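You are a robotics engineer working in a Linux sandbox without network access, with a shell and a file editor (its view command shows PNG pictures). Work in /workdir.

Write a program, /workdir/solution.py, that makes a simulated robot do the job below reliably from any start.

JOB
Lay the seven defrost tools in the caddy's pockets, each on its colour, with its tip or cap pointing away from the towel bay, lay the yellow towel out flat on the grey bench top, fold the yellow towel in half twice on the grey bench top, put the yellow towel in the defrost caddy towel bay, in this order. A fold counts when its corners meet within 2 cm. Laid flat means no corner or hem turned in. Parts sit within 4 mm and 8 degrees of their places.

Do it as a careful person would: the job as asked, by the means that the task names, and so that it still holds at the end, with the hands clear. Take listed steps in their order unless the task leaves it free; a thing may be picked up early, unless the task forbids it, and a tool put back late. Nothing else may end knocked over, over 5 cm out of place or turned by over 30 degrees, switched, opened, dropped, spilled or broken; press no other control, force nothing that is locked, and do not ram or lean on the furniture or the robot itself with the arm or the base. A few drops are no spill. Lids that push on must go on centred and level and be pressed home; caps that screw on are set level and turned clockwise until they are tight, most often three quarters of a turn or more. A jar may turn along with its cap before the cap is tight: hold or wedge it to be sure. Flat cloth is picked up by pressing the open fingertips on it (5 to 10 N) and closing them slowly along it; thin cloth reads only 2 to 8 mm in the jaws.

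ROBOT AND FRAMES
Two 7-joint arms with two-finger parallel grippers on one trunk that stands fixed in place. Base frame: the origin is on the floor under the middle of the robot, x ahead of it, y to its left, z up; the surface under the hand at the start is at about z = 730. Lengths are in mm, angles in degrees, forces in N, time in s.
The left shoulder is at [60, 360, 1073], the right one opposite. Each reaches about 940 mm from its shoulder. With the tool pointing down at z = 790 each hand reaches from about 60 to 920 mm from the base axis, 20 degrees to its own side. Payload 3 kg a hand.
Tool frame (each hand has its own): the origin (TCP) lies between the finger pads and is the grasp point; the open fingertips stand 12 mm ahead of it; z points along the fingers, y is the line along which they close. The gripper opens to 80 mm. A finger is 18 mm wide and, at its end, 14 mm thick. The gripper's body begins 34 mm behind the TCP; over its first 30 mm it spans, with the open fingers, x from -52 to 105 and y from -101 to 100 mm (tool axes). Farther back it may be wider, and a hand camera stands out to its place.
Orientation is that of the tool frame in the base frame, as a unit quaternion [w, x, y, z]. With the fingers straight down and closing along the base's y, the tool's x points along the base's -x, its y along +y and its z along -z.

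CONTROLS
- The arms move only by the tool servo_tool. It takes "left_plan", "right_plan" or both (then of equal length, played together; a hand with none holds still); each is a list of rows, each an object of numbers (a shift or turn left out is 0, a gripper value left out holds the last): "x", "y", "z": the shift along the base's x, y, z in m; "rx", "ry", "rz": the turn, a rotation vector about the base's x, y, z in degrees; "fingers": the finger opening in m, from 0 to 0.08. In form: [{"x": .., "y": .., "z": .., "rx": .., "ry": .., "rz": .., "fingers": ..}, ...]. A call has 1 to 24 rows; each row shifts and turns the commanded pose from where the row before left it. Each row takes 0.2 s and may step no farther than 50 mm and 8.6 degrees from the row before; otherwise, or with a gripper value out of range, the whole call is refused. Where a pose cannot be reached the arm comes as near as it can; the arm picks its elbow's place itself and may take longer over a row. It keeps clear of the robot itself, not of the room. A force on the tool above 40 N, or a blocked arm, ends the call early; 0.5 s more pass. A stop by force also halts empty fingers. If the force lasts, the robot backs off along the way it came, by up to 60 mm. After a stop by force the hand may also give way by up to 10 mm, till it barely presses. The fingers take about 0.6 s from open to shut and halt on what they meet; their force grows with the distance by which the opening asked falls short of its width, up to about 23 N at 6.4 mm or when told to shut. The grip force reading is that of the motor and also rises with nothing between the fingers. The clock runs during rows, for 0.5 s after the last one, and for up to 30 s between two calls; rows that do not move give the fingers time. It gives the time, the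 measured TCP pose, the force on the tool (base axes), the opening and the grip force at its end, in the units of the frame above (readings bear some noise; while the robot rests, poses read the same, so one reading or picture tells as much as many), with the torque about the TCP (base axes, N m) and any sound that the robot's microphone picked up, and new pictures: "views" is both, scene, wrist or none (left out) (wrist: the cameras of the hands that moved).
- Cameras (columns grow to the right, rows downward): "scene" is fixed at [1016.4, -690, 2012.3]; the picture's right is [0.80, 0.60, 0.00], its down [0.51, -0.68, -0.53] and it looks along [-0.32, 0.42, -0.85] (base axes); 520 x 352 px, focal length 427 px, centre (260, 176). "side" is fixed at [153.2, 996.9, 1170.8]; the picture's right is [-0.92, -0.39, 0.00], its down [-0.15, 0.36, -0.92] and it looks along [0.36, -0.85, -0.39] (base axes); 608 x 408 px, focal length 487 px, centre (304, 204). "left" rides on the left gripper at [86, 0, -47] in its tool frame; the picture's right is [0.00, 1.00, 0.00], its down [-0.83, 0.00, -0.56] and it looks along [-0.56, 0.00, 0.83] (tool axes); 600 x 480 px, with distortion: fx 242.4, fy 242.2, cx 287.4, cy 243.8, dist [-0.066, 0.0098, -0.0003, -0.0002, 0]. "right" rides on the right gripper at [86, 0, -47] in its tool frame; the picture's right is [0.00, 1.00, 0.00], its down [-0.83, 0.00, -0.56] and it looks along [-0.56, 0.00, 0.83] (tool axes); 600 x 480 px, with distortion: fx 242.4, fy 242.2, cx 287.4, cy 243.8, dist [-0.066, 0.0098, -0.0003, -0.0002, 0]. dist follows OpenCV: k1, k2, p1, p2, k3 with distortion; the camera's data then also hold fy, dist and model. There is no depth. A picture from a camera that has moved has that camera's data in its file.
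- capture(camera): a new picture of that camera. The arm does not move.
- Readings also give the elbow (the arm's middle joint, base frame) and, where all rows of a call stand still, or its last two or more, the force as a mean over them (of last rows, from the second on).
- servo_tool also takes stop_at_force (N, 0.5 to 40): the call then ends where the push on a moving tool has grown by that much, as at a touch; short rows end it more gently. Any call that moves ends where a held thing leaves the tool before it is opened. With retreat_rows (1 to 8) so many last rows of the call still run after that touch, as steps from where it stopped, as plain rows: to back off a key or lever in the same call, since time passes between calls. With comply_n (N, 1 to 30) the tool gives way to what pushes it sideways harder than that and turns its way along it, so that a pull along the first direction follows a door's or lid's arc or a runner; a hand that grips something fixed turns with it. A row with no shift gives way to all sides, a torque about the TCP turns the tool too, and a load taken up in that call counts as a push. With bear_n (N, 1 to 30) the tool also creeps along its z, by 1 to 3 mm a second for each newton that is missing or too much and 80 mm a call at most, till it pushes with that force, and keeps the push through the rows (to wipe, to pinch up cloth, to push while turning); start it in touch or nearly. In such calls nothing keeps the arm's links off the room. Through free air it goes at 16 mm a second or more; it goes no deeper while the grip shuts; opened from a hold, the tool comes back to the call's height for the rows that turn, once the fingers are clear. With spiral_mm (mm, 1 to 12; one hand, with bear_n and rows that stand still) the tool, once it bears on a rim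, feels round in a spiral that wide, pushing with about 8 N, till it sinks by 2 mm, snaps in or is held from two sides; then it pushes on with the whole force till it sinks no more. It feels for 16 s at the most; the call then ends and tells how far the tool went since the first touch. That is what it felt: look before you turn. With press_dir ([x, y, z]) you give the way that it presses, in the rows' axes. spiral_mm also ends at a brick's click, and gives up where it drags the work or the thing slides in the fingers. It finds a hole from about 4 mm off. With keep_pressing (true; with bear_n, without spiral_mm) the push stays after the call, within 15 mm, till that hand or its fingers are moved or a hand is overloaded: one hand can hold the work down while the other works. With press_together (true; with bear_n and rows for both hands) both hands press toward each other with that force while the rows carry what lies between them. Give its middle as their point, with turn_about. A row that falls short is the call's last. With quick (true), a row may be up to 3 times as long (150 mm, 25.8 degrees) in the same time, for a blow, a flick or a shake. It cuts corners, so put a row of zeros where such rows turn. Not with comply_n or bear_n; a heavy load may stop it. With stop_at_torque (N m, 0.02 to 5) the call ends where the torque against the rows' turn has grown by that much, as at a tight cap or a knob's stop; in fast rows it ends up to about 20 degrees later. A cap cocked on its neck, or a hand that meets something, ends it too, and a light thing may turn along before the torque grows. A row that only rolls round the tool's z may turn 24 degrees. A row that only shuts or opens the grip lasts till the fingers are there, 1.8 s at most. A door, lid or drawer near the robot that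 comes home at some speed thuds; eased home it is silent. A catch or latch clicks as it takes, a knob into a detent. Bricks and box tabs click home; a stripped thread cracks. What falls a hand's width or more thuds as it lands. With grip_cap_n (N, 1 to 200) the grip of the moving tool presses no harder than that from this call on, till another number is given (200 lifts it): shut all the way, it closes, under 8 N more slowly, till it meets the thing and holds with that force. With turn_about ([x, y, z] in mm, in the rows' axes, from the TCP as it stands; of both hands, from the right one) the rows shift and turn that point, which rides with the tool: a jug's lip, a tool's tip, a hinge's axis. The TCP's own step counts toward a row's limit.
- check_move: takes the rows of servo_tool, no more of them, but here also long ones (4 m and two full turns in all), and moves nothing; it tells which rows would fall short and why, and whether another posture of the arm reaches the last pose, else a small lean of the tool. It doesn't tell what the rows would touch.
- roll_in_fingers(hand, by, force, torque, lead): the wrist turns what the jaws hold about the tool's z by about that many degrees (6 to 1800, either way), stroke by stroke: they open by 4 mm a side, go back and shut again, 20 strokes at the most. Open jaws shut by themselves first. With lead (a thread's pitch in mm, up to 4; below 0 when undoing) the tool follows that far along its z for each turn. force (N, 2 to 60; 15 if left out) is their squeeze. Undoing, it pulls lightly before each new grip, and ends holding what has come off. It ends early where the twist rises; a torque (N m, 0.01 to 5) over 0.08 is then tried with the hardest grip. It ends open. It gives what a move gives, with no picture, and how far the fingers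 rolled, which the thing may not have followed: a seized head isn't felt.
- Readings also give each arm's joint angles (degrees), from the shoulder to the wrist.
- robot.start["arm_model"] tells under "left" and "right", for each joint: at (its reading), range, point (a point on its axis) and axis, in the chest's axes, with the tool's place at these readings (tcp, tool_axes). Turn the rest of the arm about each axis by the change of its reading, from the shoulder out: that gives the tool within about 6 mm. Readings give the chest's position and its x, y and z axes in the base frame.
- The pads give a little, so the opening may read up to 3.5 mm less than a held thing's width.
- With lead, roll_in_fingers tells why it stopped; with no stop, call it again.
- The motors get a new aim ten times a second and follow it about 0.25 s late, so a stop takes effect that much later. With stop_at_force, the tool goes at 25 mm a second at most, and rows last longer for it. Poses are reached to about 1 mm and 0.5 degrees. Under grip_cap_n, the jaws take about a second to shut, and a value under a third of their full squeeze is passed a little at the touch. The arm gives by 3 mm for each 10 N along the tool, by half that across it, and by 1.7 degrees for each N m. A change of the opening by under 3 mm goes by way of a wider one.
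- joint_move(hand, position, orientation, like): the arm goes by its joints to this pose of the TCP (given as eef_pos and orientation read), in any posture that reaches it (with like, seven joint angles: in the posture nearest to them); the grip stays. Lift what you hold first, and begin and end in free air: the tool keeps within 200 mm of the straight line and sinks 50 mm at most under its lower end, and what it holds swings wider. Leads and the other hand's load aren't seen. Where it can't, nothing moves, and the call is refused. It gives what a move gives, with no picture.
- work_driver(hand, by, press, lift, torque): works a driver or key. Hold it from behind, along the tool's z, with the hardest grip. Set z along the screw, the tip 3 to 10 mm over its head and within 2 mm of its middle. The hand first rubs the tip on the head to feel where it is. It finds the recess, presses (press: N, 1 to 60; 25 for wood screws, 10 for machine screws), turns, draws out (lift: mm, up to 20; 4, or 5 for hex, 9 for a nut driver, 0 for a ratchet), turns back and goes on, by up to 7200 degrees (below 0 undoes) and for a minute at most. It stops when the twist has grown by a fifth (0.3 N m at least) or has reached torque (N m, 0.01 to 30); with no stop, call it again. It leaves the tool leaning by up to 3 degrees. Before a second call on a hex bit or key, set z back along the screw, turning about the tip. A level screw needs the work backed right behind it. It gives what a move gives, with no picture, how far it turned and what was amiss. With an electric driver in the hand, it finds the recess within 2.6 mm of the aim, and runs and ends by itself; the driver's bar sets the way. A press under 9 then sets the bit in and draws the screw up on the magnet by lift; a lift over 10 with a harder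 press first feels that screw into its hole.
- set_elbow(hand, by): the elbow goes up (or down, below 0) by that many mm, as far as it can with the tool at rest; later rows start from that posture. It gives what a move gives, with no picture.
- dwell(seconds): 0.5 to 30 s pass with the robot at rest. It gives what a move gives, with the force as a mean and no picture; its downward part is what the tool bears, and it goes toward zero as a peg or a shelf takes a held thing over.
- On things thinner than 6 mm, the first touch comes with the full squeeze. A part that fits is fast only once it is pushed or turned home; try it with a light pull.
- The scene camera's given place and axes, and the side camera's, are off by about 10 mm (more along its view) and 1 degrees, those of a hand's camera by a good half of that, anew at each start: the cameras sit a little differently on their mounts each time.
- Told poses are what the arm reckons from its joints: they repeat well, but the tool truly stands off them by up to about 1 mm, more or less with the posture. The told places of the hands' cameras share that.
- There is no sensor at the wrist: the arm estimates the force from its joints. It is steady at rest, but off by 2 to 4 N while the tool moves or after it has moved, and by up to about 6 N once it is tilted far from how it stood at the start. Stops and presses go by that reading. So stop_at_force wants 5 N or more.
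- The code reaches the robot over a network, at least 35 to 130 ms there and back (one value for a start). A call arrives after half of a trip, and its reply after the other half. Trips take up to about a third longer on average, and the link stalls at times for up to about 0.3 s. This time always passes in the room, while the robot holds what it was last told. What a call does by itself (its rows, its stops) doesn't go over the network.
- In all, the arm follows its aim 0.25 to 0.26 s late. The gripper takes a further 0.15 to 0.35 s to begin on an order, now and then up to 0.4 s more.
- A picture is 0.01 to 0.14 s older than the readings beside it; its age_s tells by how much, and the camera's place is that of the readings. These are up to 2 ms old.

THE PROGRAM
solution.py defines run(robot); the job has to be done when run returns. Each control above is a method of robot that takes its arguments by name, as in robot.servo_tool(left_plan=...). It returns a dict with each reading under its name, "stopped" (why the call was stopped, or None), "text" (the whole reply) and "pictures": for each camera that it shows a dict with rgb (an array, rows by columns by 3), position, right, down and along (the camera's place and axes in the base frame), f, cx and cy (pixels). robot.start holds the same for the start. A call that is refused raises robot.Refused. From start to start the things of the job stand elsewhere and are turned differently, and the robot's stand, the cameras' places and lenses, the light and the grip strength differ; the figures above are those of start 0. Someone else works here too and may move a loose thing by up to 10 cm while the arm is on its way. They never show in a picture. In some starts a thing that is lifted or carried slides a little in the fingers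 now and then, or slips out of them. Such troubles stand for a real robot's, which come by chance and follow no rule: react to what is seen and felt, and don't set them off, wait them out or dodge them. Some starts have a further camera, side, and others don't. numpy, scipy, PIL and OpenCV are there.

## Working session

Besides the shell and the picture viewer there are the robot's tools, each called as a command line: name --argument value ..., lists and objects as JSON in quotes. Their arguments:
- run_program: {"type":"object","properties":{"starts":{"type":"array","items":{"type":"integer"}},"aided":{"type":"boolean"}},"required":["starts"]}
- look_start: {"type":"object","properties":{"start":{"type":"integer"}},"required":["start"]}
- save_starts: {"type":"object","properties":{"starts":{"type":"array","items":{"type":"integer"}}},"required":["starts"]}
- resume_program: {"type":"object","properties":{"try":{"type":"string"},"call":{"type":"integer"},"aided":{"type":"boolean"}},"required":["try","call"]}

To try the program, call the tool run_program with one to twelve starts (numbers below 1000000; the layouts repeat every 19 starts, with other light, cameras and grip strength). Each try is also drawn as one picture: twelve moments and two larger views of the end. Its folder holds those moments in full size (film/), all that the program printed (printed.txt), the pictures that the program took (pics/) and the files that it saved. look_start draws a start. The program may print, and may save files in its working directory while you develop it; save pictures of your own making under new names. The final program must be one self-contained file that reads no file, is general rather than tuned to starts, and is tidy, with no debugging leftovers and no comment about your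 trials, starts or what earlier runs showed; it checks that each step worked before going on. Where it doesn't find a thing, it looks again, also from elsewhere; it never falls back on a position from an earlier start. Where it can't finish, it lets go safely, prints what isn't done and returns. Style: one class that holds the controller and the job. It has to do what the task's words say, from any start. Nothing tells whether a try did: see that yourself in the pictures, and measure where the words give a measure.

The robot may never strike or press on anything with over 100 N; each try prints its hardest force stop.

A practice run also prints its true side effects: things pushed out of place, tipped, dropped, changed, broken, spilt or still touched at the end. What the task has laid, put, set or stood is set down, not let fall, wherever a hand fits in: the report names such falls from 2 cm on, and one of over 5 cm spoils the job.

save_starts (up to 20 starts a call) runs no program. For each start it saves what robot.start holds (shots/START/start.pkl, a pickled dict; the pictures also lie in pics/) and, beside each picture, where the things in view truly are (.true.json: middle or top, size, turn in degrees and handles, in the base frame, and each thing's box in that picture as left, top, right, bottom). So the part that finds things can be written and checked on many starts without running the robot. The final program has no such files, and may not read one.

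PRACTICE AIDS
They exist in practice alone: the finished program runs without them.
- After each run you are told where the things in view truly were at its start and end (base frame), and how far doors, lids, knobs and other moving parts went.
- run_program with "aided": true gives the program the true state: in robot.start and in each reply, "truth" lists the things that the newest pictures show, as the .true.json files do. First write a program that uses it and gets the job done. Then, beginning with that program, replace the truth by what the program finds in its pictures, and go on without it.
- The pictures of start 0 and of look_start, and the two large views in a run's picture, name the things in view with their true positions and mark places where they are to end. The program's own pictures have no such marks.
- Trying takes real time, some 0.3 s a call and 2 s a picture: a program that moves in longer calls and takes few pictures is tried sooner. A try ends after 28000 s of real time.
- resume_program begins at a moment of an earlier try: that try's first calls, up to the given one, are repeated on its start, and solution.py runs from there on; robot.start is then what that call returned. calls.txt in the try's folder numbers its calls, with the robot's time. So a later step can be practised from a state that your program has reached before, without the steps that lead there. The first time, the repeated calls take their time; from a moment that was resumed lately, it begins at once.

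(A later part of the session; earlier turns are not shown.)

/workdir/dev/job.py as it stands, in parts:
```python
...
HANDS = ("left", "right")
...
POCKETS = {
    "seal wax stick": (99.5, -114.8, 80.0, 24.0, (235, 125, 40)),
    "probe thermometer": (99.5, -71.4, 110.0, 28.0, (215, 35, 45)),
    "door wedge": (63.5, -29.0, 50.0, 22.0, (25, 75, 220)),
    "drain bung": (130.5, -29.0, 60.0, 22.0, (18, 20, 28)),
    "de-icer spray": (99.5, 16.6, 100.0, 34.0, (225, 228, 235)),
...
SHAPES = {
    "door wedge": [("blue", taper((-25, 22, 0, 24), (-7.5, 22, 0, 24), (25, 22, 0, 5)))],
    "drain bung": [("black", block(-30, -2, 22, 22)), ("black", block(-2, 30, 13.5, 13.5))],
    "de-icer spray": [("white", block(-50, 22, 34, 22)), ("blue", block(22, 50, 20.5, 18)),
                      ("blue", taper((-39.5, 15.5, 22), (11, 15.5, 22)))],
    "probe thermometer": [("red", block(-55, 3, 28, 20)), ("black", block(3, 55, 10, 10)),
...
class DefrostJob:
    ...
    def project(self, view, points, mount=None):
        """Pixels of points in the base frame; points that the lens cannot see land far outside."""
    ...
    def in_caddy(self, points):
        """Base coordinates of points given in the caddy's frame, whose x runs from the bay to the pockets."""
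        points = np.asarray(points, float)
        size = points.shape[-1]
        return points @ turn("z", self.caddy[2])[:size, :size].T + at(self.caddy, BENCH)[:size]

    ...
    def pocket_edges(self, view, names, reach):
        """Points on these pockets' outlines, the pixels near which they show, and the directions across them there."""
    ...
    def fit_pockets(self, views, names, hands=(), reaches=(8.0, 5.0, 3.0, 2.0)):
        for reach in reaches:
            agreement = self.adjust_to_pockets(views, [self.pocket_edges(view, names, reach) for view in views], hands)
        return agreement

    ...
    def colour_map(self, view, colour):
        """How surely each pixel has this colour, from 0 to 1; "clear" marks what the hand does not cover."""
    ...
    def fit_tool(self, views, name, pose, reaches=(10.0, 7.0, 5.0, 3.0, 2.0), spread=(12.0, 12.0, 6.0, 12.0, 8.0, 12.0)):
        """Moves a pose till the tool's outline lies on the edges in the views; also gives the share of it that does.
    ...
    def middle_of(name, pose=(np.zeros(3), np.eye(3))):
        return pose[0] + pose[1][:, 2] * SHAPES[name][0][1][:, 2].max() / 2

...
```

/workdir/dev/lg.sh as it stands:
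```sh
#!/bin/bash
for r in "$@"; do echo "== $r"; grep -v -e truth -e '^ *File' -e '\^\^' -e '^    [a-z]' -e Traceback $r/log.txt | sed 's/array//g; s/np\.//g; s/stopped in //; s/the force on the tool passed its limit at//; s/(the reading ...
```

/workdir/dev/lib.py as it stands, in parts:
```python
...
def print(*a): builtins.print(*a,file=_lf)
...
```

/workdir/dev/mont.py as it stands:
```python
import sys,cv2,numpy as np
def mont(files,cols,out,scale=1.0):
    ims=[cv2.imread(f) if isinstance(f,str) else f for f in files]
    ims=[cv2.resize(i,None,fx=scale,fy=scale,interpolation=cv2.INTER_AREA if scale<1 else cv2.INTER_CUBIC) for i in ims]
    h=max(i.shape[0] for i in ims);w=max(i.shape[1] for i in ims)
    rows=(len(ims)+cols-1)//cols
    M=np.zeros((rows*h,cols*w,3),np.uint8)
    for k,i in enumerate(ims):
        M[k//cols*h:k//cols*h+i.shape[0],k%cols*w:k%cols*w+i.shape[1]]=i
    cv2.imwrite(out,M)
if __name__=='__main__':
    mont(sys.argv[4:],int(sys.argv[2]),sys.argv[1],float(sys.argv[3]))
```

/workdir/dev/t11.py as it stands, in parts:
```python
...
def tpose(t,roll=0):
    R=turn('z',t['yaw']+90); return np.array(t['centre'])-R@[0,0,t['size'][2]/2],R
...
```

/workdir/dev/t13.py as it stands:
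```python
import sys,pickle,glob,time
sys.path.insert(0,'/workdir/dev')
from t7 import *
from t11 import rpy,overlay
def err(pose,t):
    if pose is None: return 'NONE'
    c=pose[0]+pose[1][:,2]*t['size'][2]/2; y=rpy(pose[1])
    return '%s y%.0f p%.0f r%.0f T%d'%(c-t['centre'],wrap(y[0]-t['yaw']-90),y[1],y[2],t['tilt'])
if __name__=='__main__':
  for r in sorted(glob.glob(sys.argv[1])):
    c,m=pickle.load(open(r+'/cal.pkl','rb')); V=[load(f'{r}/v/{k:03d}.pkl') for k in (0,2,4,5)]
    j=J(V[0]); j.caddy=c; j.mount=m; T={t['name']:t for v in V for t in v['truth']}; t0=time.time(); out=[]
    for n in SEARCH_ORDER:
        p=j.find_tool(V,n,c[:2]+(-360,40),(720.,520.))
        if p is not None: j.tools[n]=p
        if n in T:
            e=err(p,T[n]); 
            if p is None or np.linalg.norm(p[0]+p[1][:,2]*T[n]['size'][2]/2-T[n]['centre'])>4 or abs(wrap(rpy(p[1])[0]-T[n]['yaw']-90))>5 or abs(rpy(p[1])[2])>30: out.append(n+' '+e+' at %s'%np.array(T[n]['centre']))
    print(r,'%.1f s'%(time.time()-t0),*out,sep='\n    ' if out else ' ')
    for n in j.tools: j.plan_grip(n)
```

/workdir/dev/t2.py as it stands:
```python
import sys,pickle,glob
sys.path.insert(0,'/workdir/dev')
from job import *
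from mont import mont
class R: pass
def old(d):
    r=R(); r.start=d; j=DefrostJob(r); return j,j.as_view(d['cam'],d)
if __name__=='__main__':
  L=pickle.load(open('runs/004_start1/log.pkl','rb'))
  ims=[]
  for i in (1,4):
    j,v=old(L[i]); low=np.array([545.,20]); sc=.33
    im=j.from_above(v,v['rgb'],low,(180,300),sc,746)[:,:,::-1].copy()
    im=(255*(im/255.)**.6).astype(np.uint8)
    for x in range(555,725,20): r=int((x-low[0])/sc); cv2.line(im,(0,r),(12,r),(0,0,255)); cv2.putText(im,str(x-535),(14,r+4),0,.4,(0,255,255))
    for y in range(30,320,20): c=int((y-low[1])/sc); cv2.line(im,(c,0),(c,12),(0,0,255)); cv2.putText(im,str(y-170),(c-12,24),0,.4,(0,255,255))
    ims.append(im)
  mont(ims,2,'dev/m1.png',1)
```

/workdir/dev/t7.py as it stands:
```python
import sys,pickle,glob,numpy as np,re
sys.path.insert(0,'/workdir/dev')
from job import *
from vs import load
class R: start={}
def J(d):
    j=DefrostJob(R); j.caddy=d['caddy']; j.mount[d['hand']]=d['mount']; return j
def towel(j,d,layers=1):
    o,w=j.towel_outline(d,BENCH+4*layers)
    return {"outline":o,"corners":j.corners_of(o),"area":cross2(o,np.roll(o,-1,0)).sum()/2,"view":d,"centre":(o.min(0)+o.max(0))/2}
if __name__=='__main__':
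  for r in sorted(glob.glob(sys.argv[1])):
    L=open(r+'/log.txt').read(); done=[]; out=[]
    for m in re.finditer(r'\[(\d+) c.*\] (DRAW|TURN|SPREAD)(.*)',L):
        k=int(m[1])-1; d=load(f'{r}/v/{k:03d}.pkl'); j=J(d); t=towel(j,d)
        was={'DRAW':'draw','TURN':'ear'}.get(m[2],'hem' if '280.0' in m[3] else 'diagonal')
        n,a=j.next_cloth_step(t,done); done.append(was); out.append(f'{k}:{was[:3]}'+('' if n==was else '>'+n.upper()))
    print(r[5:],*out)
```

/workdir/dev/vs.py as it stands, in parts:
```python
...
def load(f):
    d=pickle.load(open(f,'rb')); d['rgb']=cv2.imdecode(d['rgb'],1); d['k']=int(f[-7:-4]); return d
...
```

```bash
cd /workdir; for r in runs/027_*; do echo "== $r $(grep -c GO $r/log.txt) $(tail -1 $r/log.txt | cut -c1-120)"; grep -E 'WRONG|with the|STOP|FAIL|Error|KEPT|False|ASIDE' $r/log.txt | sed 's/  */ /g' | cut -c1-150; done
```

```text
== runs/027_start19 9 [67 c205 t283 r526] DONE ['seal brush']
[15 c33 t0 r87] WRONG seal brush err [ 290.4 -175.7 16.3] dyaw -74.6 pitch 4 roll -60 (T90)
 STOP 69 stopped in row 3 (left hand): the force on the tool changed by as much as was asked; the commanded pose now li
[35 c91 t0 r241] WRONG drain bung err [-136. -89.3 -7.7] dyaw 6.4 pitch -8 roll -117 (T0)
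[37 c95 t0 r250] WRONG seal brush None
[61 c179 t0 r466] WRONG seal brush err [ 4.8 -1. -4.1] dyaw -174.1 pitch -1 roll -167 (T90)
 STOP 183 stopped in row 7 (left hand): the force on the tool changed by as much as was asked; the commanded pose now li
with the seal brush: the seal brush was not gripped squarely
[64 c191 t0 r493] WRONG seal brush err [ 4.8 -0.4 -5.8] dyaw -178.1 pitch -0 roll -172 (T90)
 STOP 195 stopped in row 7 (left hand): the force on the tool changed by as much as was asked; the commanded pose now li
with the seal brush: the seal brush was not gripped squarely
 FAIL left want [310.2 403.6 797.4] at [443.1 320.8 831.5] [-22.7, 11.3, 27.5, 145.2, -7.9, 44.8, 6.1] [197.9, 377.0, 1369.2]
with the seal brush: a place is too near the left shoulder
== runs/027_start23 9 [101 c279 t367 r696] DONE ['drain bung']
[15 c33 t0 r93] WRONG de-icer spray err [-133.7 -145.9 8.6] dyaw -147.0 pitch 1 roll -107 (T0)
[15 c33 t0 r95] WRONG seal brush err [ 249. -234.8 -0.4] dyaw -5.0 pitch 5 roll 60 (T0)
[31 c83 t0 r234] POCKET drain bung False err [137.2 213.7 29.5] dyaw -21.2 pitch -45 roll 75 (T0) true [ 2.5 0. -2. ] 0.0
[45 c120 t0 r327] WRONG probe thermometer err [ 3.6 -3.1 -3.5] dyaw -0.3 pitch -4 roll 107 (T0)
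[55 c158 t0 r427] POCKET seal wax stick False err [-1. 1.2 2.3] dyaw 0.3 pitch 1 roll 7 (T0) true [-0.5 -1.2 -2. ] 0.0
[57 c162 t0 r434] WRONG seal brush err [-42.6 -0.2 4.4] dyaw 179.3 pitch 0 roll 20 (T0)
[65 c187 t0 r488] POCKET seal brush False err [ 5.6 -14. -10.4] dyaw -2.8 pitch 5 roll 63 (T0) true [ 0.5 -0.3 -2. ] 0.0
[89 c253 t0 r642] WRONG drain bung None
[91 c257 t0 r651] WRONG drain bung None
[91 c257 t0 r651] WRONG seal brush None
[94 c263 t0 r663] WRONG drain bung None
[97 c269 t0 r676] WRONG drain bung None
[100 c275 t0 r689] WRONG drain bung None
with the drain bung: the drain bung is not where it was seen
== runs/027_start24 9 [101 c274 t360 r673] DONE ['drain bung', 'seal brush']
[15 c33 t0 r88] WRONG de-icer spray err [-1.8 0.1 0.6] dyaw -0.5 pitch 11 roll -172 (T8)
[15 c33 t0 r88] WRONG seal wax stick err [-1.6 -0. 1.9] dyaw 0.9 pitch 1 roll -87 (T0)
[15 c33 t0 r89] WRONG seal brush err [ 293.8 -184.6 0.5] dyaw -47.1 pitch -3 roll 58 (T7)
[31 c85 t0 r227] POCKET drain bung False err [146.8 280.7 26. ] dyaw -12.8 pitch -50 roll -111 (T0) true [ 2.5 1. -2. ] 0.0
[51 c152 t0 r397] WRONG seal brush None
[53 c160 t0 r419] held KEPT [0. 0. 0.] [0. 0. 0.] err [-1.3 -0.3 -0.2] dyaw 0.7 pitch -0 roll 0 (T5) 17.4
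[59 c177 t0 r452] POCKET seal brush False err [-2.4 12.7 4.7] dyaw 8.0 pitch -12 roll -121 (T0) true [ 1.5 -0.3 -2. ] 0.0
with the drain bung: the drain bung was not found
with the drain bung: the drain bung was not found
== runs/027_start25 9 [50 c156 t0 r430] DONE ['door wedge', 'drain bung', 'frost scraper']
[15 c33 t0 r99] WRONG seal brush err [-4.7 -0.6 -9.7] dyaw -0.3 pitch 1 roll 154 (T0)
[15 c33 t0 r104] WRONG drain bung err [315.2 -64.5 -0.4] dyaw -68.8 pitch 4 roll 74 (T0)
 FAIL left want [279.3 344.6 797.7] at [368.5 258.4 831.5] [-16.1, 3.4, 33.6, 156.1, -2.9, 41.1, 2.4] [156.0, 340.1, 1383.9]
with the drain bung: a place is too near the left shoulder
 FAIL left want [279.3 345. 797.5] at [369.1 461.9 831.5] [-39.9, 3.2, 21.2, 155.9, -1.8, 41.3, 0.9] [150.9, 397.9, 1384.1]
with the drain bung: a place is too near the left shoulder
 FAIL left want [279.2 345.1 797.5] at [368.8 258.3 831.4] [-19.4, 3.6, 36.8, 156.1, -3.5, 41.1, 2.6] [157.0, 341.9, 1384.1]
with the drain bung: a place is too near the left shoulder
 FAIL left want [279.6 344.8 797.7] at [368.7 460.5 831.1] [-36.1, 3.0, 17.7, 156.0, -1.4, 41.2, 1.2] [151.9, 396.0, 1384.1]
with the drain bung: a place is too near the left shoulder
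[38 c109 t149 r294] ASIDE seal wax stick
 STOP 112 stopped in row 2 (left hand): the force on the tool changed by as much as was asked; the commanded pose now li
[40 c118 t0 r327] WRONG seal wax stick err [-0. 0.6 4.8] dyaw -0.6 pitch -0 roll -70 (T0)
== runs/027_start26 9 [53 c162 t0 r396] DONE ['drain bung', 'seal brush', 'frost scraper']
[15 c33 t0 r91] WRONG door wedge None
[15 c33 t0 r92] WRONG drain bung err [ 493.4 -140.1 18.6] dyaw -119.0 pitch -6 roll 93 (T9)
 FAIL left want [300.8 377.8 802.5] at [377.7 471.3 831.5] [-119.8, -19.4, 106.0, 152.8, 27.9, 46.2, -20.3] [192.0, 290.1, 1364.0]
with the drain bung: a place is too near the left shoulder
 FAIL left want [301.5 376. 802.5] at [384.4 273.6 831.9] [-84.6, -20.5, 105.3, 152.6, 28.8, 47.2, -21.2] [126.8, 222.0, 1361.0]
with the drain bung: a place is too near the left shoulder
 FAIL left want [301.2 376.7 802.9] at [376.8 470.5 832.1] [-121.2, -16.8, 106.9, 153.2, 24.0, 45.2, -17.4] [187.2, 302.9, 1369.0]
with the drain bung: a place is too near the left shoulder
 FAIL left want [301.3 376.7 802.7] at [384.8 274.8 831.7] [-86.4, -18.6, 106.4, 152.9, 26.7, 46.1, -19.8] [131.1, 232.1, 1365.0]
with the drain bung: a place is too near the left shoulder
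[49 c145 t0 r354] WRONG seal brush err [-41.7 -9.1 -3.1] dyaw -179.8 pitch 0 roll -86 (T0)
[53 c162 t0 r396] POCKET seal brush False err [1.3 2.8 5.1] dyaw -0.1 pitch 2 roll 6 (T0) true [ 1.5 -1.3 -2. ] 0.0
== runs/027_start28 9 [100 c266 t0 r710] DONE ['drain bung', 'seal brush', 'frost scraper']
[15 c33 t0 r101] WRONG de-icer spray err [-1.1 0.5 6.1] dyaw -0.5 pitch 10 roll -174 (T0)
[15 c33 t0 r105] WRONG drain bung None
[23 c58 t0 r174] WRONG drain bung None
[35 c91 t0 r263] WRONG drain bung err [-3.7 2.5 -1. ] dyaw 177.2 pitch -8 roll -73 (T0)
[35 c91 t0 r263] POCKET drain bung False err [-2.2 3.7 3.1] dyaw 7.6 pitch -2 roll -1 (T0) true [ 2.5 -1. -2. ] 0.0
[37 c95 t0 r274] WRONG drain bung err [115.2 139.2 10.6] dyaw 100.1 pitch -9 roll 62 (T0)
[40 c101 t0 r288] WRONG drain bung err [119.1 141.1 6. ] dyaw 93.5 pitch -0 roll 66 (T0)
[43 c107 t0 r301] WRONG drain bung err [122.1 141.6 1.4] dyaw -88.6 pitch 1 roll -62 (T0)
[46 c113 t0 r315] WRONG drain bung err [119.5 141.3 5.6] dyaw 92.7 pitch 1 roll 65 (T0)
with the drain bung: the drain bung is not where it was seen
[49 c121 t0 r331] WRONG drain bung err [123.2 141.4 1.2] dyaw -89.4 pitch 2 roll -74 (T0)
[52 c127 t0 r344] WRONG drain bung err [120.4 141.3 4.8] dyaw 92.0 pitch 2 roll 68 (T0)
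[55 c133 t0 r357] WRONG drain bung err [119.4 140.6 6.3] dyaw 95.0 pitch -1 roll 72 (T0)
[58 c139 t0 r370] WRONG drain bung None
with the drain bung: the drain bung is not where it was seen
[61 c147 t0 r387] WRONG drain bung err [123.7 141.5 0.2] dyaw -91.1 pitch -2 roll -67 (T0)
[64 c153 t0 r402] WRONG drain bung None
[67 c159 t0 r418] WRONG drain bung err [119.4 141.2 5.7] dyaw 92.2 pitch 1 roll 65 (T0)
[70 c165 t0 r433] WRONG drain bung None
with the drain bung: the drain bung is not where it was seen
[73 c173 t0 r448] WRONG de-icer spray None
[91 c236 t0 r620] WRONG seal brush err [ -1.2 0.2 -11.5] dyaw -0.2 pitch -0 roll -180 (T0)
[96 c248 t0 r656] WRONG seal brush err [ -0.1 0.2 -12. ] dyaw -0.4 pitch -0 roll -180 (T0)
[100 c266 t0 r710] POCKET seal brush False err [-1.3 -0.2 3.6] dyaw 0.5 pitch -1 roll 10 (T0) true [ 1.5 0.7 -2. ] 0.0
== runs/027_start30 9 [73 c233 t0 r620] DONE ['drain bung', 'seal brush', 'frost scraper']
[15 c33 t0 r105] WRONG de-icer spray err [ 0.7 -0.6 0.3] dyaw 0.0 pitch 1 roll 178 (T0)
[15 c33 t0 r107] WRONG seal brush err [ 288.5 -196.1 0.6] dyaw -129.2 pitch 3 roll 60 (T8)
[31 c83 t0 r245] POCKET drain bung False err [-362.4 451.9 1. ] dyaw 97.0 pitch 11 roll -61 (T0) true [ 1.5 0. -2. ] -1.0
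[55 c162 t224 r451] ASIDE seal brush
[57 c172 t0 r485] WRONG seal brush err [-39. 7.6 1.1] dyaw 179.6 pitch -0 roll 68 (T0)
[61 c189 t0 r523] POCKET seal brush False err [1.4 0.9 4. ] dyaw 0.5 pitch 1 roll 9 (T0) true [ 0.5 -2.3 -2. ] 0.0
[63 c193 t0 r531] WRONG seal brush None
 STOP 197 stopped in row 7 (left hand): the force on the tool changed by as much as was asked; the commanded pose now li
 STOP 205 stopped in row 4 (left hand): the force on the tool changed by as much as was asked; the commanded pose now li
[67 c211 t0 r572] POCKET seal brush False err [ 0.5 -0.5 3.4] dyaw 0.9 pitch -0 roll 10 (T0) true [-0.5 -0.3 -2. ] -1.0
[69 c215 t0 r580] WRONG seal brush err [ 1.4 -4.9 -5.8] dyaw 0.3 pitch 1 roll 119 (T0)
 STOP 219 stopped in row 7 (left hand): the force on the tool changed by as much as was asked; the commanded pose now li
 STOP 227 stopped in row 4 (left hand): the force on the tool changed by as much as was asked; the commanded pose now li
[73 c233 t0 r619] POCKET seal brush False err [1. 0.3 4. ] dyaw 0.3 pitch 0 roll 10 (T0) true [-0.5 -1.3 -2. ] 0.0
== runs/027_start32 9 [74 c231 t0 r611] DONE ['drain bung', 'seal wax stick', 'seal brush']
[15 c33 t0 r97] WRONG de-icer spray err [-0.6 -0.1 0.7] dyaw -1.0 pitch 1 roll -173 (T0)
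 STOP 48 stopped in row 4 (left hand): the force on the tool changed by as much as was asked; the commanded pose now li
 STOP 69 stopped in row 4 (left hand): the force on the tool changed by as much as was asked; the commanded pose now li
[31 c83 t0 r233] POCKET drain bung False err [-264.7 296.3 -11.6] dyaw -91.8 pitch 11 roll 74 (T0) true [ 2.5 0. -2. ] 0.0
 STOP 115 stopped in row 7 (left hand): the held thing left the tool; the commanded pose is now the measured one
 FAIL left want [681.9 65.9 815. ] at [656.6 415.9 826.2] [-35.7, 35.5, 31.1, 113.2, -28.2, 41.4, -62.0] [280.9, 466.0, 1289.0]
with the seal wax stick: stopped in row 7 (left hand): the held thing left the tool; the commanded pose is now the measured one
 STOP 132 stopped in row 3 (left hand): the force on the tool changed by as much as was asked; the commanded pose now li
[46 c138 t0 r373] POCKET seal wax stick False err [0.3 1.1 2.5] dyaw -0.3 pitch -0 roll 11 (T0) true [ 1.5 0.8 -2. ] 1.0
[54 c163 t0 r441] WRONG seal brush err [-17.8 -4.9 -20.5] dyaw 11.3 pitch 24 roll -83 (T0)
 STOP 167 stopped in row 7 (left hand): the force on the tool changed by as much as was asked; the commanded pose now li
[68 c210 t0 r557] WRONG seal brush err [-30.4 -15. -9.2] dyaw -2.6 pitch 4 roll 56 (T0)
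[68 c210 t0 r557] POCKET seal brush False err [ 0.6 -5.3 -3.9] dyaw -5.0 pitch 3 roll -17 (T0) true [ 0.5 0.7 -2. ] 0.0
[70 c214 t0 r568] WRONG seal wax stick err [ 0.2 -0.4 5. ] dyaw 0.5 pitch 0 roll -110 (T0)
[74 c231 t0 r611] POCKET seal wax stick False err [0.3 0.5 2.4] dyaw 0.3 pitch 0 roll 9 (T0) true [ 0.5 -0.2 -2. ] 0.0
== runs/027_start34 9 [95 c254 t0 r683] DONE ['drain bung', 'seal brush', 'frost scraper']
[15 c33 t0 r104] WRONG de-icer spray None
[23 c58 t0 r179] WRONG seal brush None
[35 c91 t0 r267] WRONG drain bung err [-136.6 -88.6 -4.5] dyaw -2.4 pitch -0 roll -115 (T0)
[35 c91 t0 r267] POCKET drain bung False err [0.6 2. 2.7] dyaw 5.5 pitch -3 roll -2 (T0) true [ 0.5 2. -2. ] 2.0
[37 c95 t0 r278] WRONG drain bung None
[40 c101 t0 r291] WRONG drain bung None
[43 c107 t0 r305] WRONG drain bung None
[46 c113 t0 r318] WRONG drain bung None
with the drain bung: the drain bung is not where it was seen
[49 c121 t0 r334] WRONG drain bung None
[52 c127 t0 r347] WRONG drain bung None
[55 c133 t0 r360] WRONG drain bung None
[58 c139 t0 r373] WRONG drain bung None
with the drain bung: the drain bung is not where it was seen
[61 c147 t0 r389] WRONG drain bung None
[64 c153 t0 r403] WRONG drain bung None
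[67 c159 t0 r419] WRONG drain bung None
[70 c165 t0 r434] WRONG drain bung None
with the drain bung: the drain bung is not where it was seen
[95 c254 t0 r683] POCKET seal brush False err [1. 1. 5.6] dyaw 0.1 pitch -1 roll 10 (T0) true [-0.5 -1.3 -2. ] 0.0
== runs/027_start35 9 [71 c225 t0 r569] DONE ['drain bung', 'seal brush', 'frost scraper']
[18 c43 t65 r120] ASIDE door wedge
 STOP 46 stopped in row 3 (left hand): the force on the tool changed by as much as was asked; the commanded pose now li
 STOP 65 stopped in row 1 (left hand): the force on the tool passed its limit at 40 N (the readings are from after the 
[26 c74 t0 r201] WRONG drain bung None
[26 c74 t0 r202] WRONG seal brush None
[38 c107 t0 r284] WRONG drain bung err [-2.7 1.9 -0.9] dyaw 177.2 pitch -5 roll -77 (T0)
[38 c107 t0 r284] POCKET drain bung False err [-2.9 2.9 6.3] dyaw 6.1 pitch -10 roll 4 (T0) true [ 2.5 -1. -2. ] 0.0
[40 c111 t0 r293] WRONG drain bung None
 STOP 115 stopped in row 6 (left hand): the force on the tool changed by as much as was asked; the commanded pose now li
with the drain bung: the fingers met something beside the drain bung
[59 c182 t0 r471] POCKET seal brush False err [-0.4 -0. 3.3] dyaw 0.3 pitch -1 roll 11 (T0) true [-0.5 -0.3 -2. ] 0.0
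[67 c207 t0 r530] WRONG seal brush err [ 0. 3.8 -9.1] dyaw -0.1 pitch 1 roll -160 (T0)
[67 c207 t0 r530] WRONG drain bung None
 STOP 211 stopped in row 7 (left hand): the force on the tool changed by as much as was asked; the commanded pose now li
[71 c225 t0 r569] POCKET seal brush False err [1.9 1.4 2.6] dyaw 0.7 pitch 2 roll 10 (T0) true [-0.5 -1.3 -2. ] 0.0
== runs/027_start36 9 [69 c227 t0 r598] DONE ['drain bung', 'seal wax stick', 'seal brush']
[15 c33 t0 r96] WRONG de-icer spray err [-0. 1.3 0.6] dyaw -0.5 pitch 2 roll 175 (T0)
[15 c33 t0 r96] WRONG seal wax stick None
[23 c58 t0 r169] WRONG seal brush err [ -9.2 0.1 -13.7] dyaw 6.6 pitch 12 roll -30 (T0)
 STOP 106 stopped in row 6 (left hand): the force on the tool changed by as much as was asked; the commanded pose now li
[39 c120 t0 r342] POCKET seal wax stick False err [-0.2 2. 1.5] dyaw 0.3 pitch -0 roll 7 (T0) true [ 1.5 -0.2 -2. ] 0.0
[45 c141 t0 r402] POCKET seal brush False err [0.3 1.2 2.1] dyaw 2.0 pitch 1 roll 8 (T0) true [ 0.5 -0.3 -2. ] -1.0
[47 c145 t0 r409] WRONG seal brush None
 STOP 149 stopped in row 7 (left hand): the force on the tool changed by as much as was asked; the commanded pose now li
[51 c163 t0 r449] POCKET seal brush False err [1.3 1.3 2. ] dyaw 1.2 pitch 2 roll 9 (T0) true [ 0.5 -0.3 -2. ] 1.0
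[53 c167 t0 r457] WRONG seal brush None
[57 c184 t0 r496] POCKET seal brush False err [2.1 1.8 3. ] dyaw 1.6 pitch 2 roll 9 (T0) true [ 0.5 -1.3 -2. ] 0.0
[59 c188 t0 r504] WRONG seal brush None
 STOP 192 stopped in row 7 (left hand): the force on the tool changed by as much as was asked; the commanded pose now li
[63 c206 t0 r545] POCKET seal brush False err [2.4 1.9 3.2] dyaw 1.5 pitch 3 roll 9 (T0) true [ 0.5 -1.3 -2. ] 0.0
== runs/027_start37 9 [95 c254 t0 r673] DONE ['drain bung', 'frost scraper']
[15 c33 t0 r108] WRONG seal brush err [ 306.2 -185.7 6.6] dyaw -85.5 pitch -4 roll 55 (T0)
 STOP 69 stopped in row 4 (left hand): the force on the tool changed by as much as was asked; the commanded pose now li
[35 c91 t0 r262] WRONG drain bung err [170.7 88.5 5.6] dyaw 69.8 pitch -4 roll 66 (T0)
[35 c91 t0 r262] POCKET drain bung False err [-0.9 1.3 2.3] dyaw 7.3 pitch -2 roll -4 (T0) true [ 1.5 1. -2. ] 0.0
[37 c95 t0 r272] WRONG drain bung None
[40 c101 t0 r288] WRONG drain bung None
[43 c107 t0 r304] WRONG drain bung None
[46 c113 t0 r319] WRONG drain bung None
with the drain bung: the drain bung is not where it was seen
[49 c121 t0 r336] WRONG drain bung None
[52 c127 t0 r350] WRONG drain bung None
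[55 c133 t0 r365] WRONG drain bung None
[58 c139 t0 r380] WRONG drain bung None
with the drain bung: the drain bung is not where it was seen
[61 c147 t0 r398] WRONG drain bung None
[64 c153 t0 r414] WRONG drain bung None
[67 c159 t0 r430] WRONG drain bung err [ 130.4 -118.1 -8.3] dyaw 73.3 pitch 9 roll 21 (T0)
[70 c165 t0 r444] WRONG drain bung None
with the drain bung: the drain bung is not where it was seen
[91 c236 t0 r626] WRONG seal brush err [ 6.5 -0.4 -2. ] dyaw -0.2 pitch -2 roll 100 (T0)
 STOP 240 stopped in row 7 (left hand): the force on the tool changed by as much as was asked; the commanded pose now li
```

```bash
cd /workdir; W=140 dev/lg.sh runs/027_start24
```

```text
== runs/027_start24
[11 c25 t38 r69] CAL [534.66, 170.08, -0.17] {'left': [3.5, -0.53, -2.52, -0.04, -0.24, -0.26], 'right': [-3.51, -0.73, 5.21, -0.0, -0.35, 0
[15 c33 t0 r88] WRONG de-icer spray err [-1.8 0.1 0.6] dyaw -0.5 pitch 11 roll -172 (T8)
[15 c33 t0 r88] WRONG seal wax stick err [-1.6 -0. 1.9] dyaw 0.9 pitch 1 roll -87 (T0)
[15 c33 t0 r89] WRONG seal brush err [ 293.8 -184.6 0.5] dyaw -47.1 pitch -3 roll 58 (T7)
[15 c33 t0 r90] survey seal wax stick err [-1.5 0.1 1.7] dyaw 0.7 pitch 1 roll -3 (T0)
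[15 c33 t0 r90] survey probe thermometer err [-0.7 -0.1 0.9] dyaw -0.2 pitch -0 roll -0 (T0)
[15 c33 t0 r90] survey door wedge err [-1.8 -0.5 0.8] dyaw 0.8 pitch -2 roll -1 (T0)
[15 c33 t0 r90] survey drain bung err [-1. 0.4 0.1] dyaw 2.5 pitch -3 roll -13 (T0)
[15 c33 t0 r90] survey de-icer spray err [-1.8 0.2 1.3] dyaw -1.1 pitch 7 roll 7 (T8)
[15 c33 t0 r90] survey seal brush err [ 0.8 -1.1 5.4] dyaw 3.4 pitch 1 roll -4 (T7)
[15 c33 t0 r90] survey frost scraper err [-1.4 -0.1 1.3] dyaw -0.1 pitch -0 roll 1 (T0)
[15 c33 t0 r90] GO door wedge
[17 c37 t0 r101] inspect door wedge err [-1.2 -0.3 1.2] dyaw 0.4 pitch -1 roll -1 (T0) 0.85
[18 c43 t65 r118] grip err [ 0.7 -0.3 -14.1] dyaw 0.2 pitch -0 roll -1 (T1) room 10.5 open 44 got 21.5 [-10.1 0. 16.9] [-0. -0. 0.]
[19 c45 t0 r126] held [ 0.4 0.1 -0.1] [ 0. 0.2 -0.1] err [-0.5 -0.8 1.1] dyaw -0.3 pitch 0 roll -0 (T1) 21.5
[21 c54 t0 r145] POCKET door wedge True err [-1.1 0.1 1.9] dyaw -0.0 pitch -1 roll 0 (T0) true [-0.5 0. -2. ] 0.0
[21 c54 t0 r145] GO drain bung
[23 c58 t0 r155] inspect drain bung err [-0.8 -0.4 2.7] dyaw 0.6 pitch -3 roll -1 (T0) 0.68
[24 c65 t97 r174] grip err [ -0.8 -0.5 -12.3] dyaw -0.4 pitch -3 roll -2 (T1) room 10.5 open 44 got 21.5 [-13.9 -0. 17.5] [-0. -0. -0.]
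[25 c68 t0 r190] held [-0.6 0.1 1.2] [-0. -0.3 0. ] err [ 2.1 -0.9 1.6] dyaw -0.4 pitch -0 roll -0 (T3) 21.5
[31 c85 t0 r227] survey drain bung err [146.8 280.7 26. ] dyaw -12.8 pitch -50 roll -111 (T0)
[31 c85 t0 r227] POCKET drain bung False err [146.8 280.7 26. ] dyaw -12.8 pitch -50 roll -111 (T0) true [ 2.5 1. -2. ] 0.0
[31 c85 t0 r227] GO de-icer spray
[33 c89 t0 r236] inspect de-icer spray err [-1. 0.5 0.7] dyaw -0.4 pitch 8 roll 0 (T8) 0.78
[34 c95 t136 r250] grip err [ 1.1 0.4 -13. ] dyaw -0.5 pitch 8 roll -0 (T8) room 10.5 open 56 got 33.7 [-9.8 0. 17.1] [-0. -0. 0.]
[35 c97 t0 r260] held [ 2.2 0.4 -0.3] [-0.5 1.3 -0. ] err [-1.4 0.2 2.3] dyaw -0.6 pitch 1 roll 0 (T0) 33.7
[37 c106 t0 r279] POCKET de-icer spray True err [-0.6 0. 1.9] dyaw 0.3 pitch -1 roll -0 (T0) true [ 0.5 0.4 -2. ] 0.0
[37 c106 t0 r279] GO probe thermometer
[39 c110 t0 r287] inspect probe thermometer err [-0.5 0.2 2.2] dyaw -0.2 pitch -1 roll -3 (T0) 0.71
[40 c116 t165 r301] grip err [ 0.6 -0.9 -13.1] dyaw -0.1 pitch -1 roll -2 (T2) room 10.5 open 50 got 27.4 [-17.3 -0. 17.6] [-0. 0.3 -0. ]
[41 c118 t0 r312] held [ 0.1 -0. 0.9] [-0.2 -0.4 -0.1] err [ 0.4 -0.9 -0. ] dyaw -0.4 pitch -0 roll -0 (T1) 27.4
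[43 c127 t0 r333] POCKET probe thermometer True err [-0.6 0.2 2.3] dyaw -0.1 pitch 0 roll 1 (T0) true [ 0.5 -0.6 -2. ] 0.0
[43 c127 t0 r333] GO seal wax stick
[45 c131 t0 r342] inspect seal wax stick err [-1.1 0.3 1.3] dyaw -0.3 pitch 0 roll 8 (T0) 0.76
[46 c137 t192 r355] grip err [ -0.2 -0.7 -13.8] dyaw -0.3 pitch 0 roll 6 (T1) room 10.5 open 46 got 23.7 [-4. 0. 17.3] [-0. 0.3 0. ]
[47 c139 t0 r364] held [-0.4 0.1 0. ] [ 0. 0.3 -0.2] err [-0.8 -1. 0.8] dyaw -0.7 pitch 0 roll -0 (T5) 23.7
[49 c148 t0 r386] POCKET seal wax stick True err [-0.8 0.1 1.4] dyaw -0.4 pitch -0 roll 1 (T0) true [ 0.5 -0.2 -2. ] 0.0
[49 c148 t0 r386] GO seal brush
[51 c152 t0 r397] WRONG seal brush None
[51 c152 t0 r397] inspect seal brush err [-0. -1.2 1.2] dyaw 0.0 pitch -4 roll 4 (T7) 0.51
[52 c158 t220 r411] grip err [ -0.3 -0. -14.3] dyaw 1.0 pitch -4 roll 2 (T6) room 10.5 open 40 got 17.4 [-0.2 0. 17.4] [ 0. -0. 0.]
[53 c160 t0 r419] held KEPT [0. 0. 0.] [0. 0. 0.] err [-1.3 -0.3 -0.2] dyaw 0.7 pitch -0 roll 0 (T5) 17.4
[59 c177 t0 r452] survey seal brush err [-2.4 12.7 4.7] dyaw 8.0 pitch -12 roll -121 (T0)
[59 c177 t0 r452] POCKET seal brush False err [-2.4 12.7 4.7] dyaw 8.0 pitch -12 roll -121 (T0) true [ 1.5 -0.3 -2. ] 0.0
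[59 c177 t0 r452] GO frost scraper
[61 c181 t0 r460] inspect frost scraper err [-2.9 0.5 0.3] dyaw 0.9 pitch -1 roll -9 (T0) 0.71
[62 c187 t257 r475] grip err [ -0.9 0.3 -15.7] dyaw -0.3 pitch -0 roll -9 (T4) room 10.5 open 44 got 21.8 [-5.5 -0. 16.9] [-0. -0.3 -0. ]
[63 c189 t0 r483] held [ 0. -0.1 0.1] [-0.3 -0.6 0.4] err [-1.9 0.2 -1.2] dyaw 0.2 pitch -1 roll 0 (T5) 21.8
[65 c198 t0 r502] POCKET frost scraper True err [-2.1 1.8 2.1] dyaw -0.4 pitch 1 roll -2 (T0) true [ 1.5 -1.7 -2. ] 1.0
[65 c198 t0 r502] GO drain bung
[71 c210 t0 r528] survey drain bung err [144.9 281. 7.4] dyaw 174.0 pitch 50 roll 82 (T0)
[77 c222 t0 r555] survey drain bung err [130. 153.9 -0.1] dyaw 82.3 pitch -6 roll 4 (T0)
[83 c234 t0 r584] survey drain bung err [152.7 277.1 5.3] dyaw 174.6 pitch 53 roll 87 (T0)
with the drain bung: the drain bung was not found
[83 c236 t314 r588] GO drain bung
[89 c248 t0 r613] survey drain bung err [-377.4 437.4 -14.4] dyaw 93.1 pitch 14 roll -15 (T0)
[95 c260 t0 r643] survey drain bung err [159.6 274.9 20.9] dyaw -13.7 pitch -50 roll -110 (T0)
[101 c272 t0 r670] survey drain bung err [158.8 273.5 5.1] dyaw 173.3 pitch 49 roll 85 (T0)
with the drain bung: the drain bung was not found
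[101 c274 t360 r673] DONE ['drain bung', 'seal brush']
```

```bash
cd /workdir; cat > dev/t15.py <<'E'
from t13 import *
from t11 import tpose
import job
for r in sorted(glob.glob('runs/027_*'))[::2]:
    V=[load(f'{r}/v/{k:03d}.pkl') for k in range(11)]; S=[load(f'{r}/v/{k:03d}.pkl') for k in range(11,15)]; T={t['name']:t for v in S for t in v['truth']}
    b=T['defrost caddy towel bay']['top']
    for fl,mg in ((748,1.8),(747,1.8),(746.3,1.8),(746.3,1.3),(746.3,2.3)):
        job.POCKET_FLOOR=fl; job.POCKET_MARGIN=mg; j=J(V[0]); j.caddy,j.mount=pickle.load(open(r+'/cal.pkl','rb'))
        a=j.fit_pockets(V,POCKETS,HANDS,(3.,2.,2.))
        E=[j.pocket_edges(v,POCKETS,2.) for v in V]; res=np.concatenate([((j.project(v,j.in_caddy(p))-f)*ac).sum(1) for v,(p,f,ac) in zip(V,E)])
        e=[]
        for n in ('door wedge','probe thermometer','de-icer spray'):
            if T[n]['tilt']==0: p,s=j.fit_tool(S,n,tpose(T[n])); e.append(j.middle_of(n,p)-T[n]['centre'])
        print(r[-7:],fl,mg,'%.3f %.3f'%(a,np.mean(np.minimum(abs(res),1))),j.caddy-(b[0]+72,b[1],0),np.mean(e,0))
E
python3 dev/t15.py
cat > dev/t16.py <<'E'
from t13 import *
from t11 import tpose
from mont import mont
ims=[]
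for r in sorted(glob.glob('runs/027_*')):
    F=sorted(glob.glob(r+'/v/*.pkl')); 
    for tag,n in (('ins seal brush','seal brush'),('check drain bung','drain bung')):
        f=[f for f in F if pickle.load(open(f,'rb'))['tag']==tag][:1]
        if not f: ims+=[np.zeros((8,8,3),np.uint8)]*2; continue
        v=load(f[0]); j=J(v); T={t['name']:t for t in v['truth']}
        c=j.project(v,T[n]['centre']).astype(int); x0=np.clip(c[0]-110,0,380); y0=np.clip(c[1]-110,0,260)
        ims.append(v['rgb'][y0:y0+220,x0:x0+220,::-1]); m=j.colour_map(v,SHAPES[n][0][0]); ims.append(np.dstack([(255*m[y0:y0+220,x0:x0+220]).astype(np.uint8)]*3))
mont(ims,8,'dev/m1.png',1.1)
E
python3 dev/t16.py
```

```text
start19 748 1.8 0.966 0.253 [ 1.2  0.4 -0. ] [0.4 0.4 1.3]
start19 747 1.8 0.933 0.333 [ 1.3  0.4 -0. ] [0.3 0.4 0.7]
start19 746.3 1.8 0.868 0.391 [ 1.3  0.5 -0. ] [0.2 0.4 0.1]
start19 746.3 1.3 0.803 0.469 [ 1.3  0.6 -0.1] [0.2 0.4 0.3]
start19 746.3 2.3 0.924 0.321 [ 1.3  0.4 -0. ] [ 0.3  0.4 -0. ]
start24 748 1.8 0.921 0.323 [-0.3  0.1 -0.2] [-1.3 -0.3  0.9]
start24 747 1.8 0.864 0.408 [-0.3  0.2 -0.2] [-1.3 -0.2  0.1]
start24 746.3 1.8 0.822 0.451 [-0.2  0.1 -0.2] [-1.3 -0.2 -0.4]
start24 746.3 1.3 0.760 0.512 [-0.2  0.2 -0.2] [-1.4 -0.2 -0.3]
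start24 746.3 2.3 0.861 0.407 [-0.3  0.1 -0.2] [-1.4 -0.3 -0.5]
start26 748 1.8 0.941 0.282 [ 0.2  0.3 -0.2] [-1.1  0.5  0.9]
start26 747 1.8 0.914 0.351 [ 0.3  0.3 -0.2] [-1.1  0.5  0.2]
start26 746.3 1.8 0.862 0.400 [ 0.3  0.2 -0.2] [-1.1  0.5 -0.2]
start26 746.3 1.3 0.808 0.474 [ 0.3  0.3 -0.2] [-1.2  0.5 -0. ]
start26 746.3 2.3 0.896 0.352 [ 0.2  0.2 -0.1] [-1.1  0.5 -0.3]
start30 748 1.8 0.956 0.257 [ 1.1 -0.2  0.1] [ 0.6 -0.5  1.6]
start30 747 1.8 0.924 0.345 [ 1.2 -0.2  0. ] [ 0.5 -0.5  0.7]
start30 746.3 1.8 0.867 0.405 [ 1.2 -0.1 -0. ] [ 0.5 -0.5  0. ]
start30 746.3 1.3 0.794 0.490 [ 1.3 -0.1 -0. ] [ 0.6 -0.5  0.2]
start30 746.3 2.3 0.907 0.343 [ 1.2 -0.2  0. ] [ 0.6 -0.5 -0.1]
start34 748 1.8 0.973 0.250 [1.2 0.6 0.2] [0.4 0.1 1.2]
start34 747 1.8 0.948 0.319 [1.2 0.7 0.2] [0.4 0.1 0.4]
start34 746.3 1.8 0.887 0.383 [1.2 0.7 0.2] [ 0.5  0.1 -0.4]
start34 746.3 1.3 0.818 0.444 [1.1 0.7 0.1] [ 0.5  0.2 -0.3]
start34 746.3 2.3 0.938 0.322 [1.2 0.6 0.2] [ 0.5  0.1 -0.5]
start36 748 1.8 0.947 0.294 [1.1 1.  0.2] [0.  1.2 1. ]
start36 747 1.8 0.886 0.383 [1.2 1.  0.2] [-0.   1.3  0.2]
start36 746.3 1.8 0.839 0.428 [1.2 1.  0.2] [-0.1  1.3 -0.4]
start36 746.3 1.3 0.776 0.481 [1.3 1.1 0.1] [ 0.1  1.3 -0.4]
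start36 746.3 2.3 0.884 0.370 [1.2 1.  0.2] [-0.   1.3 -0.6]
```

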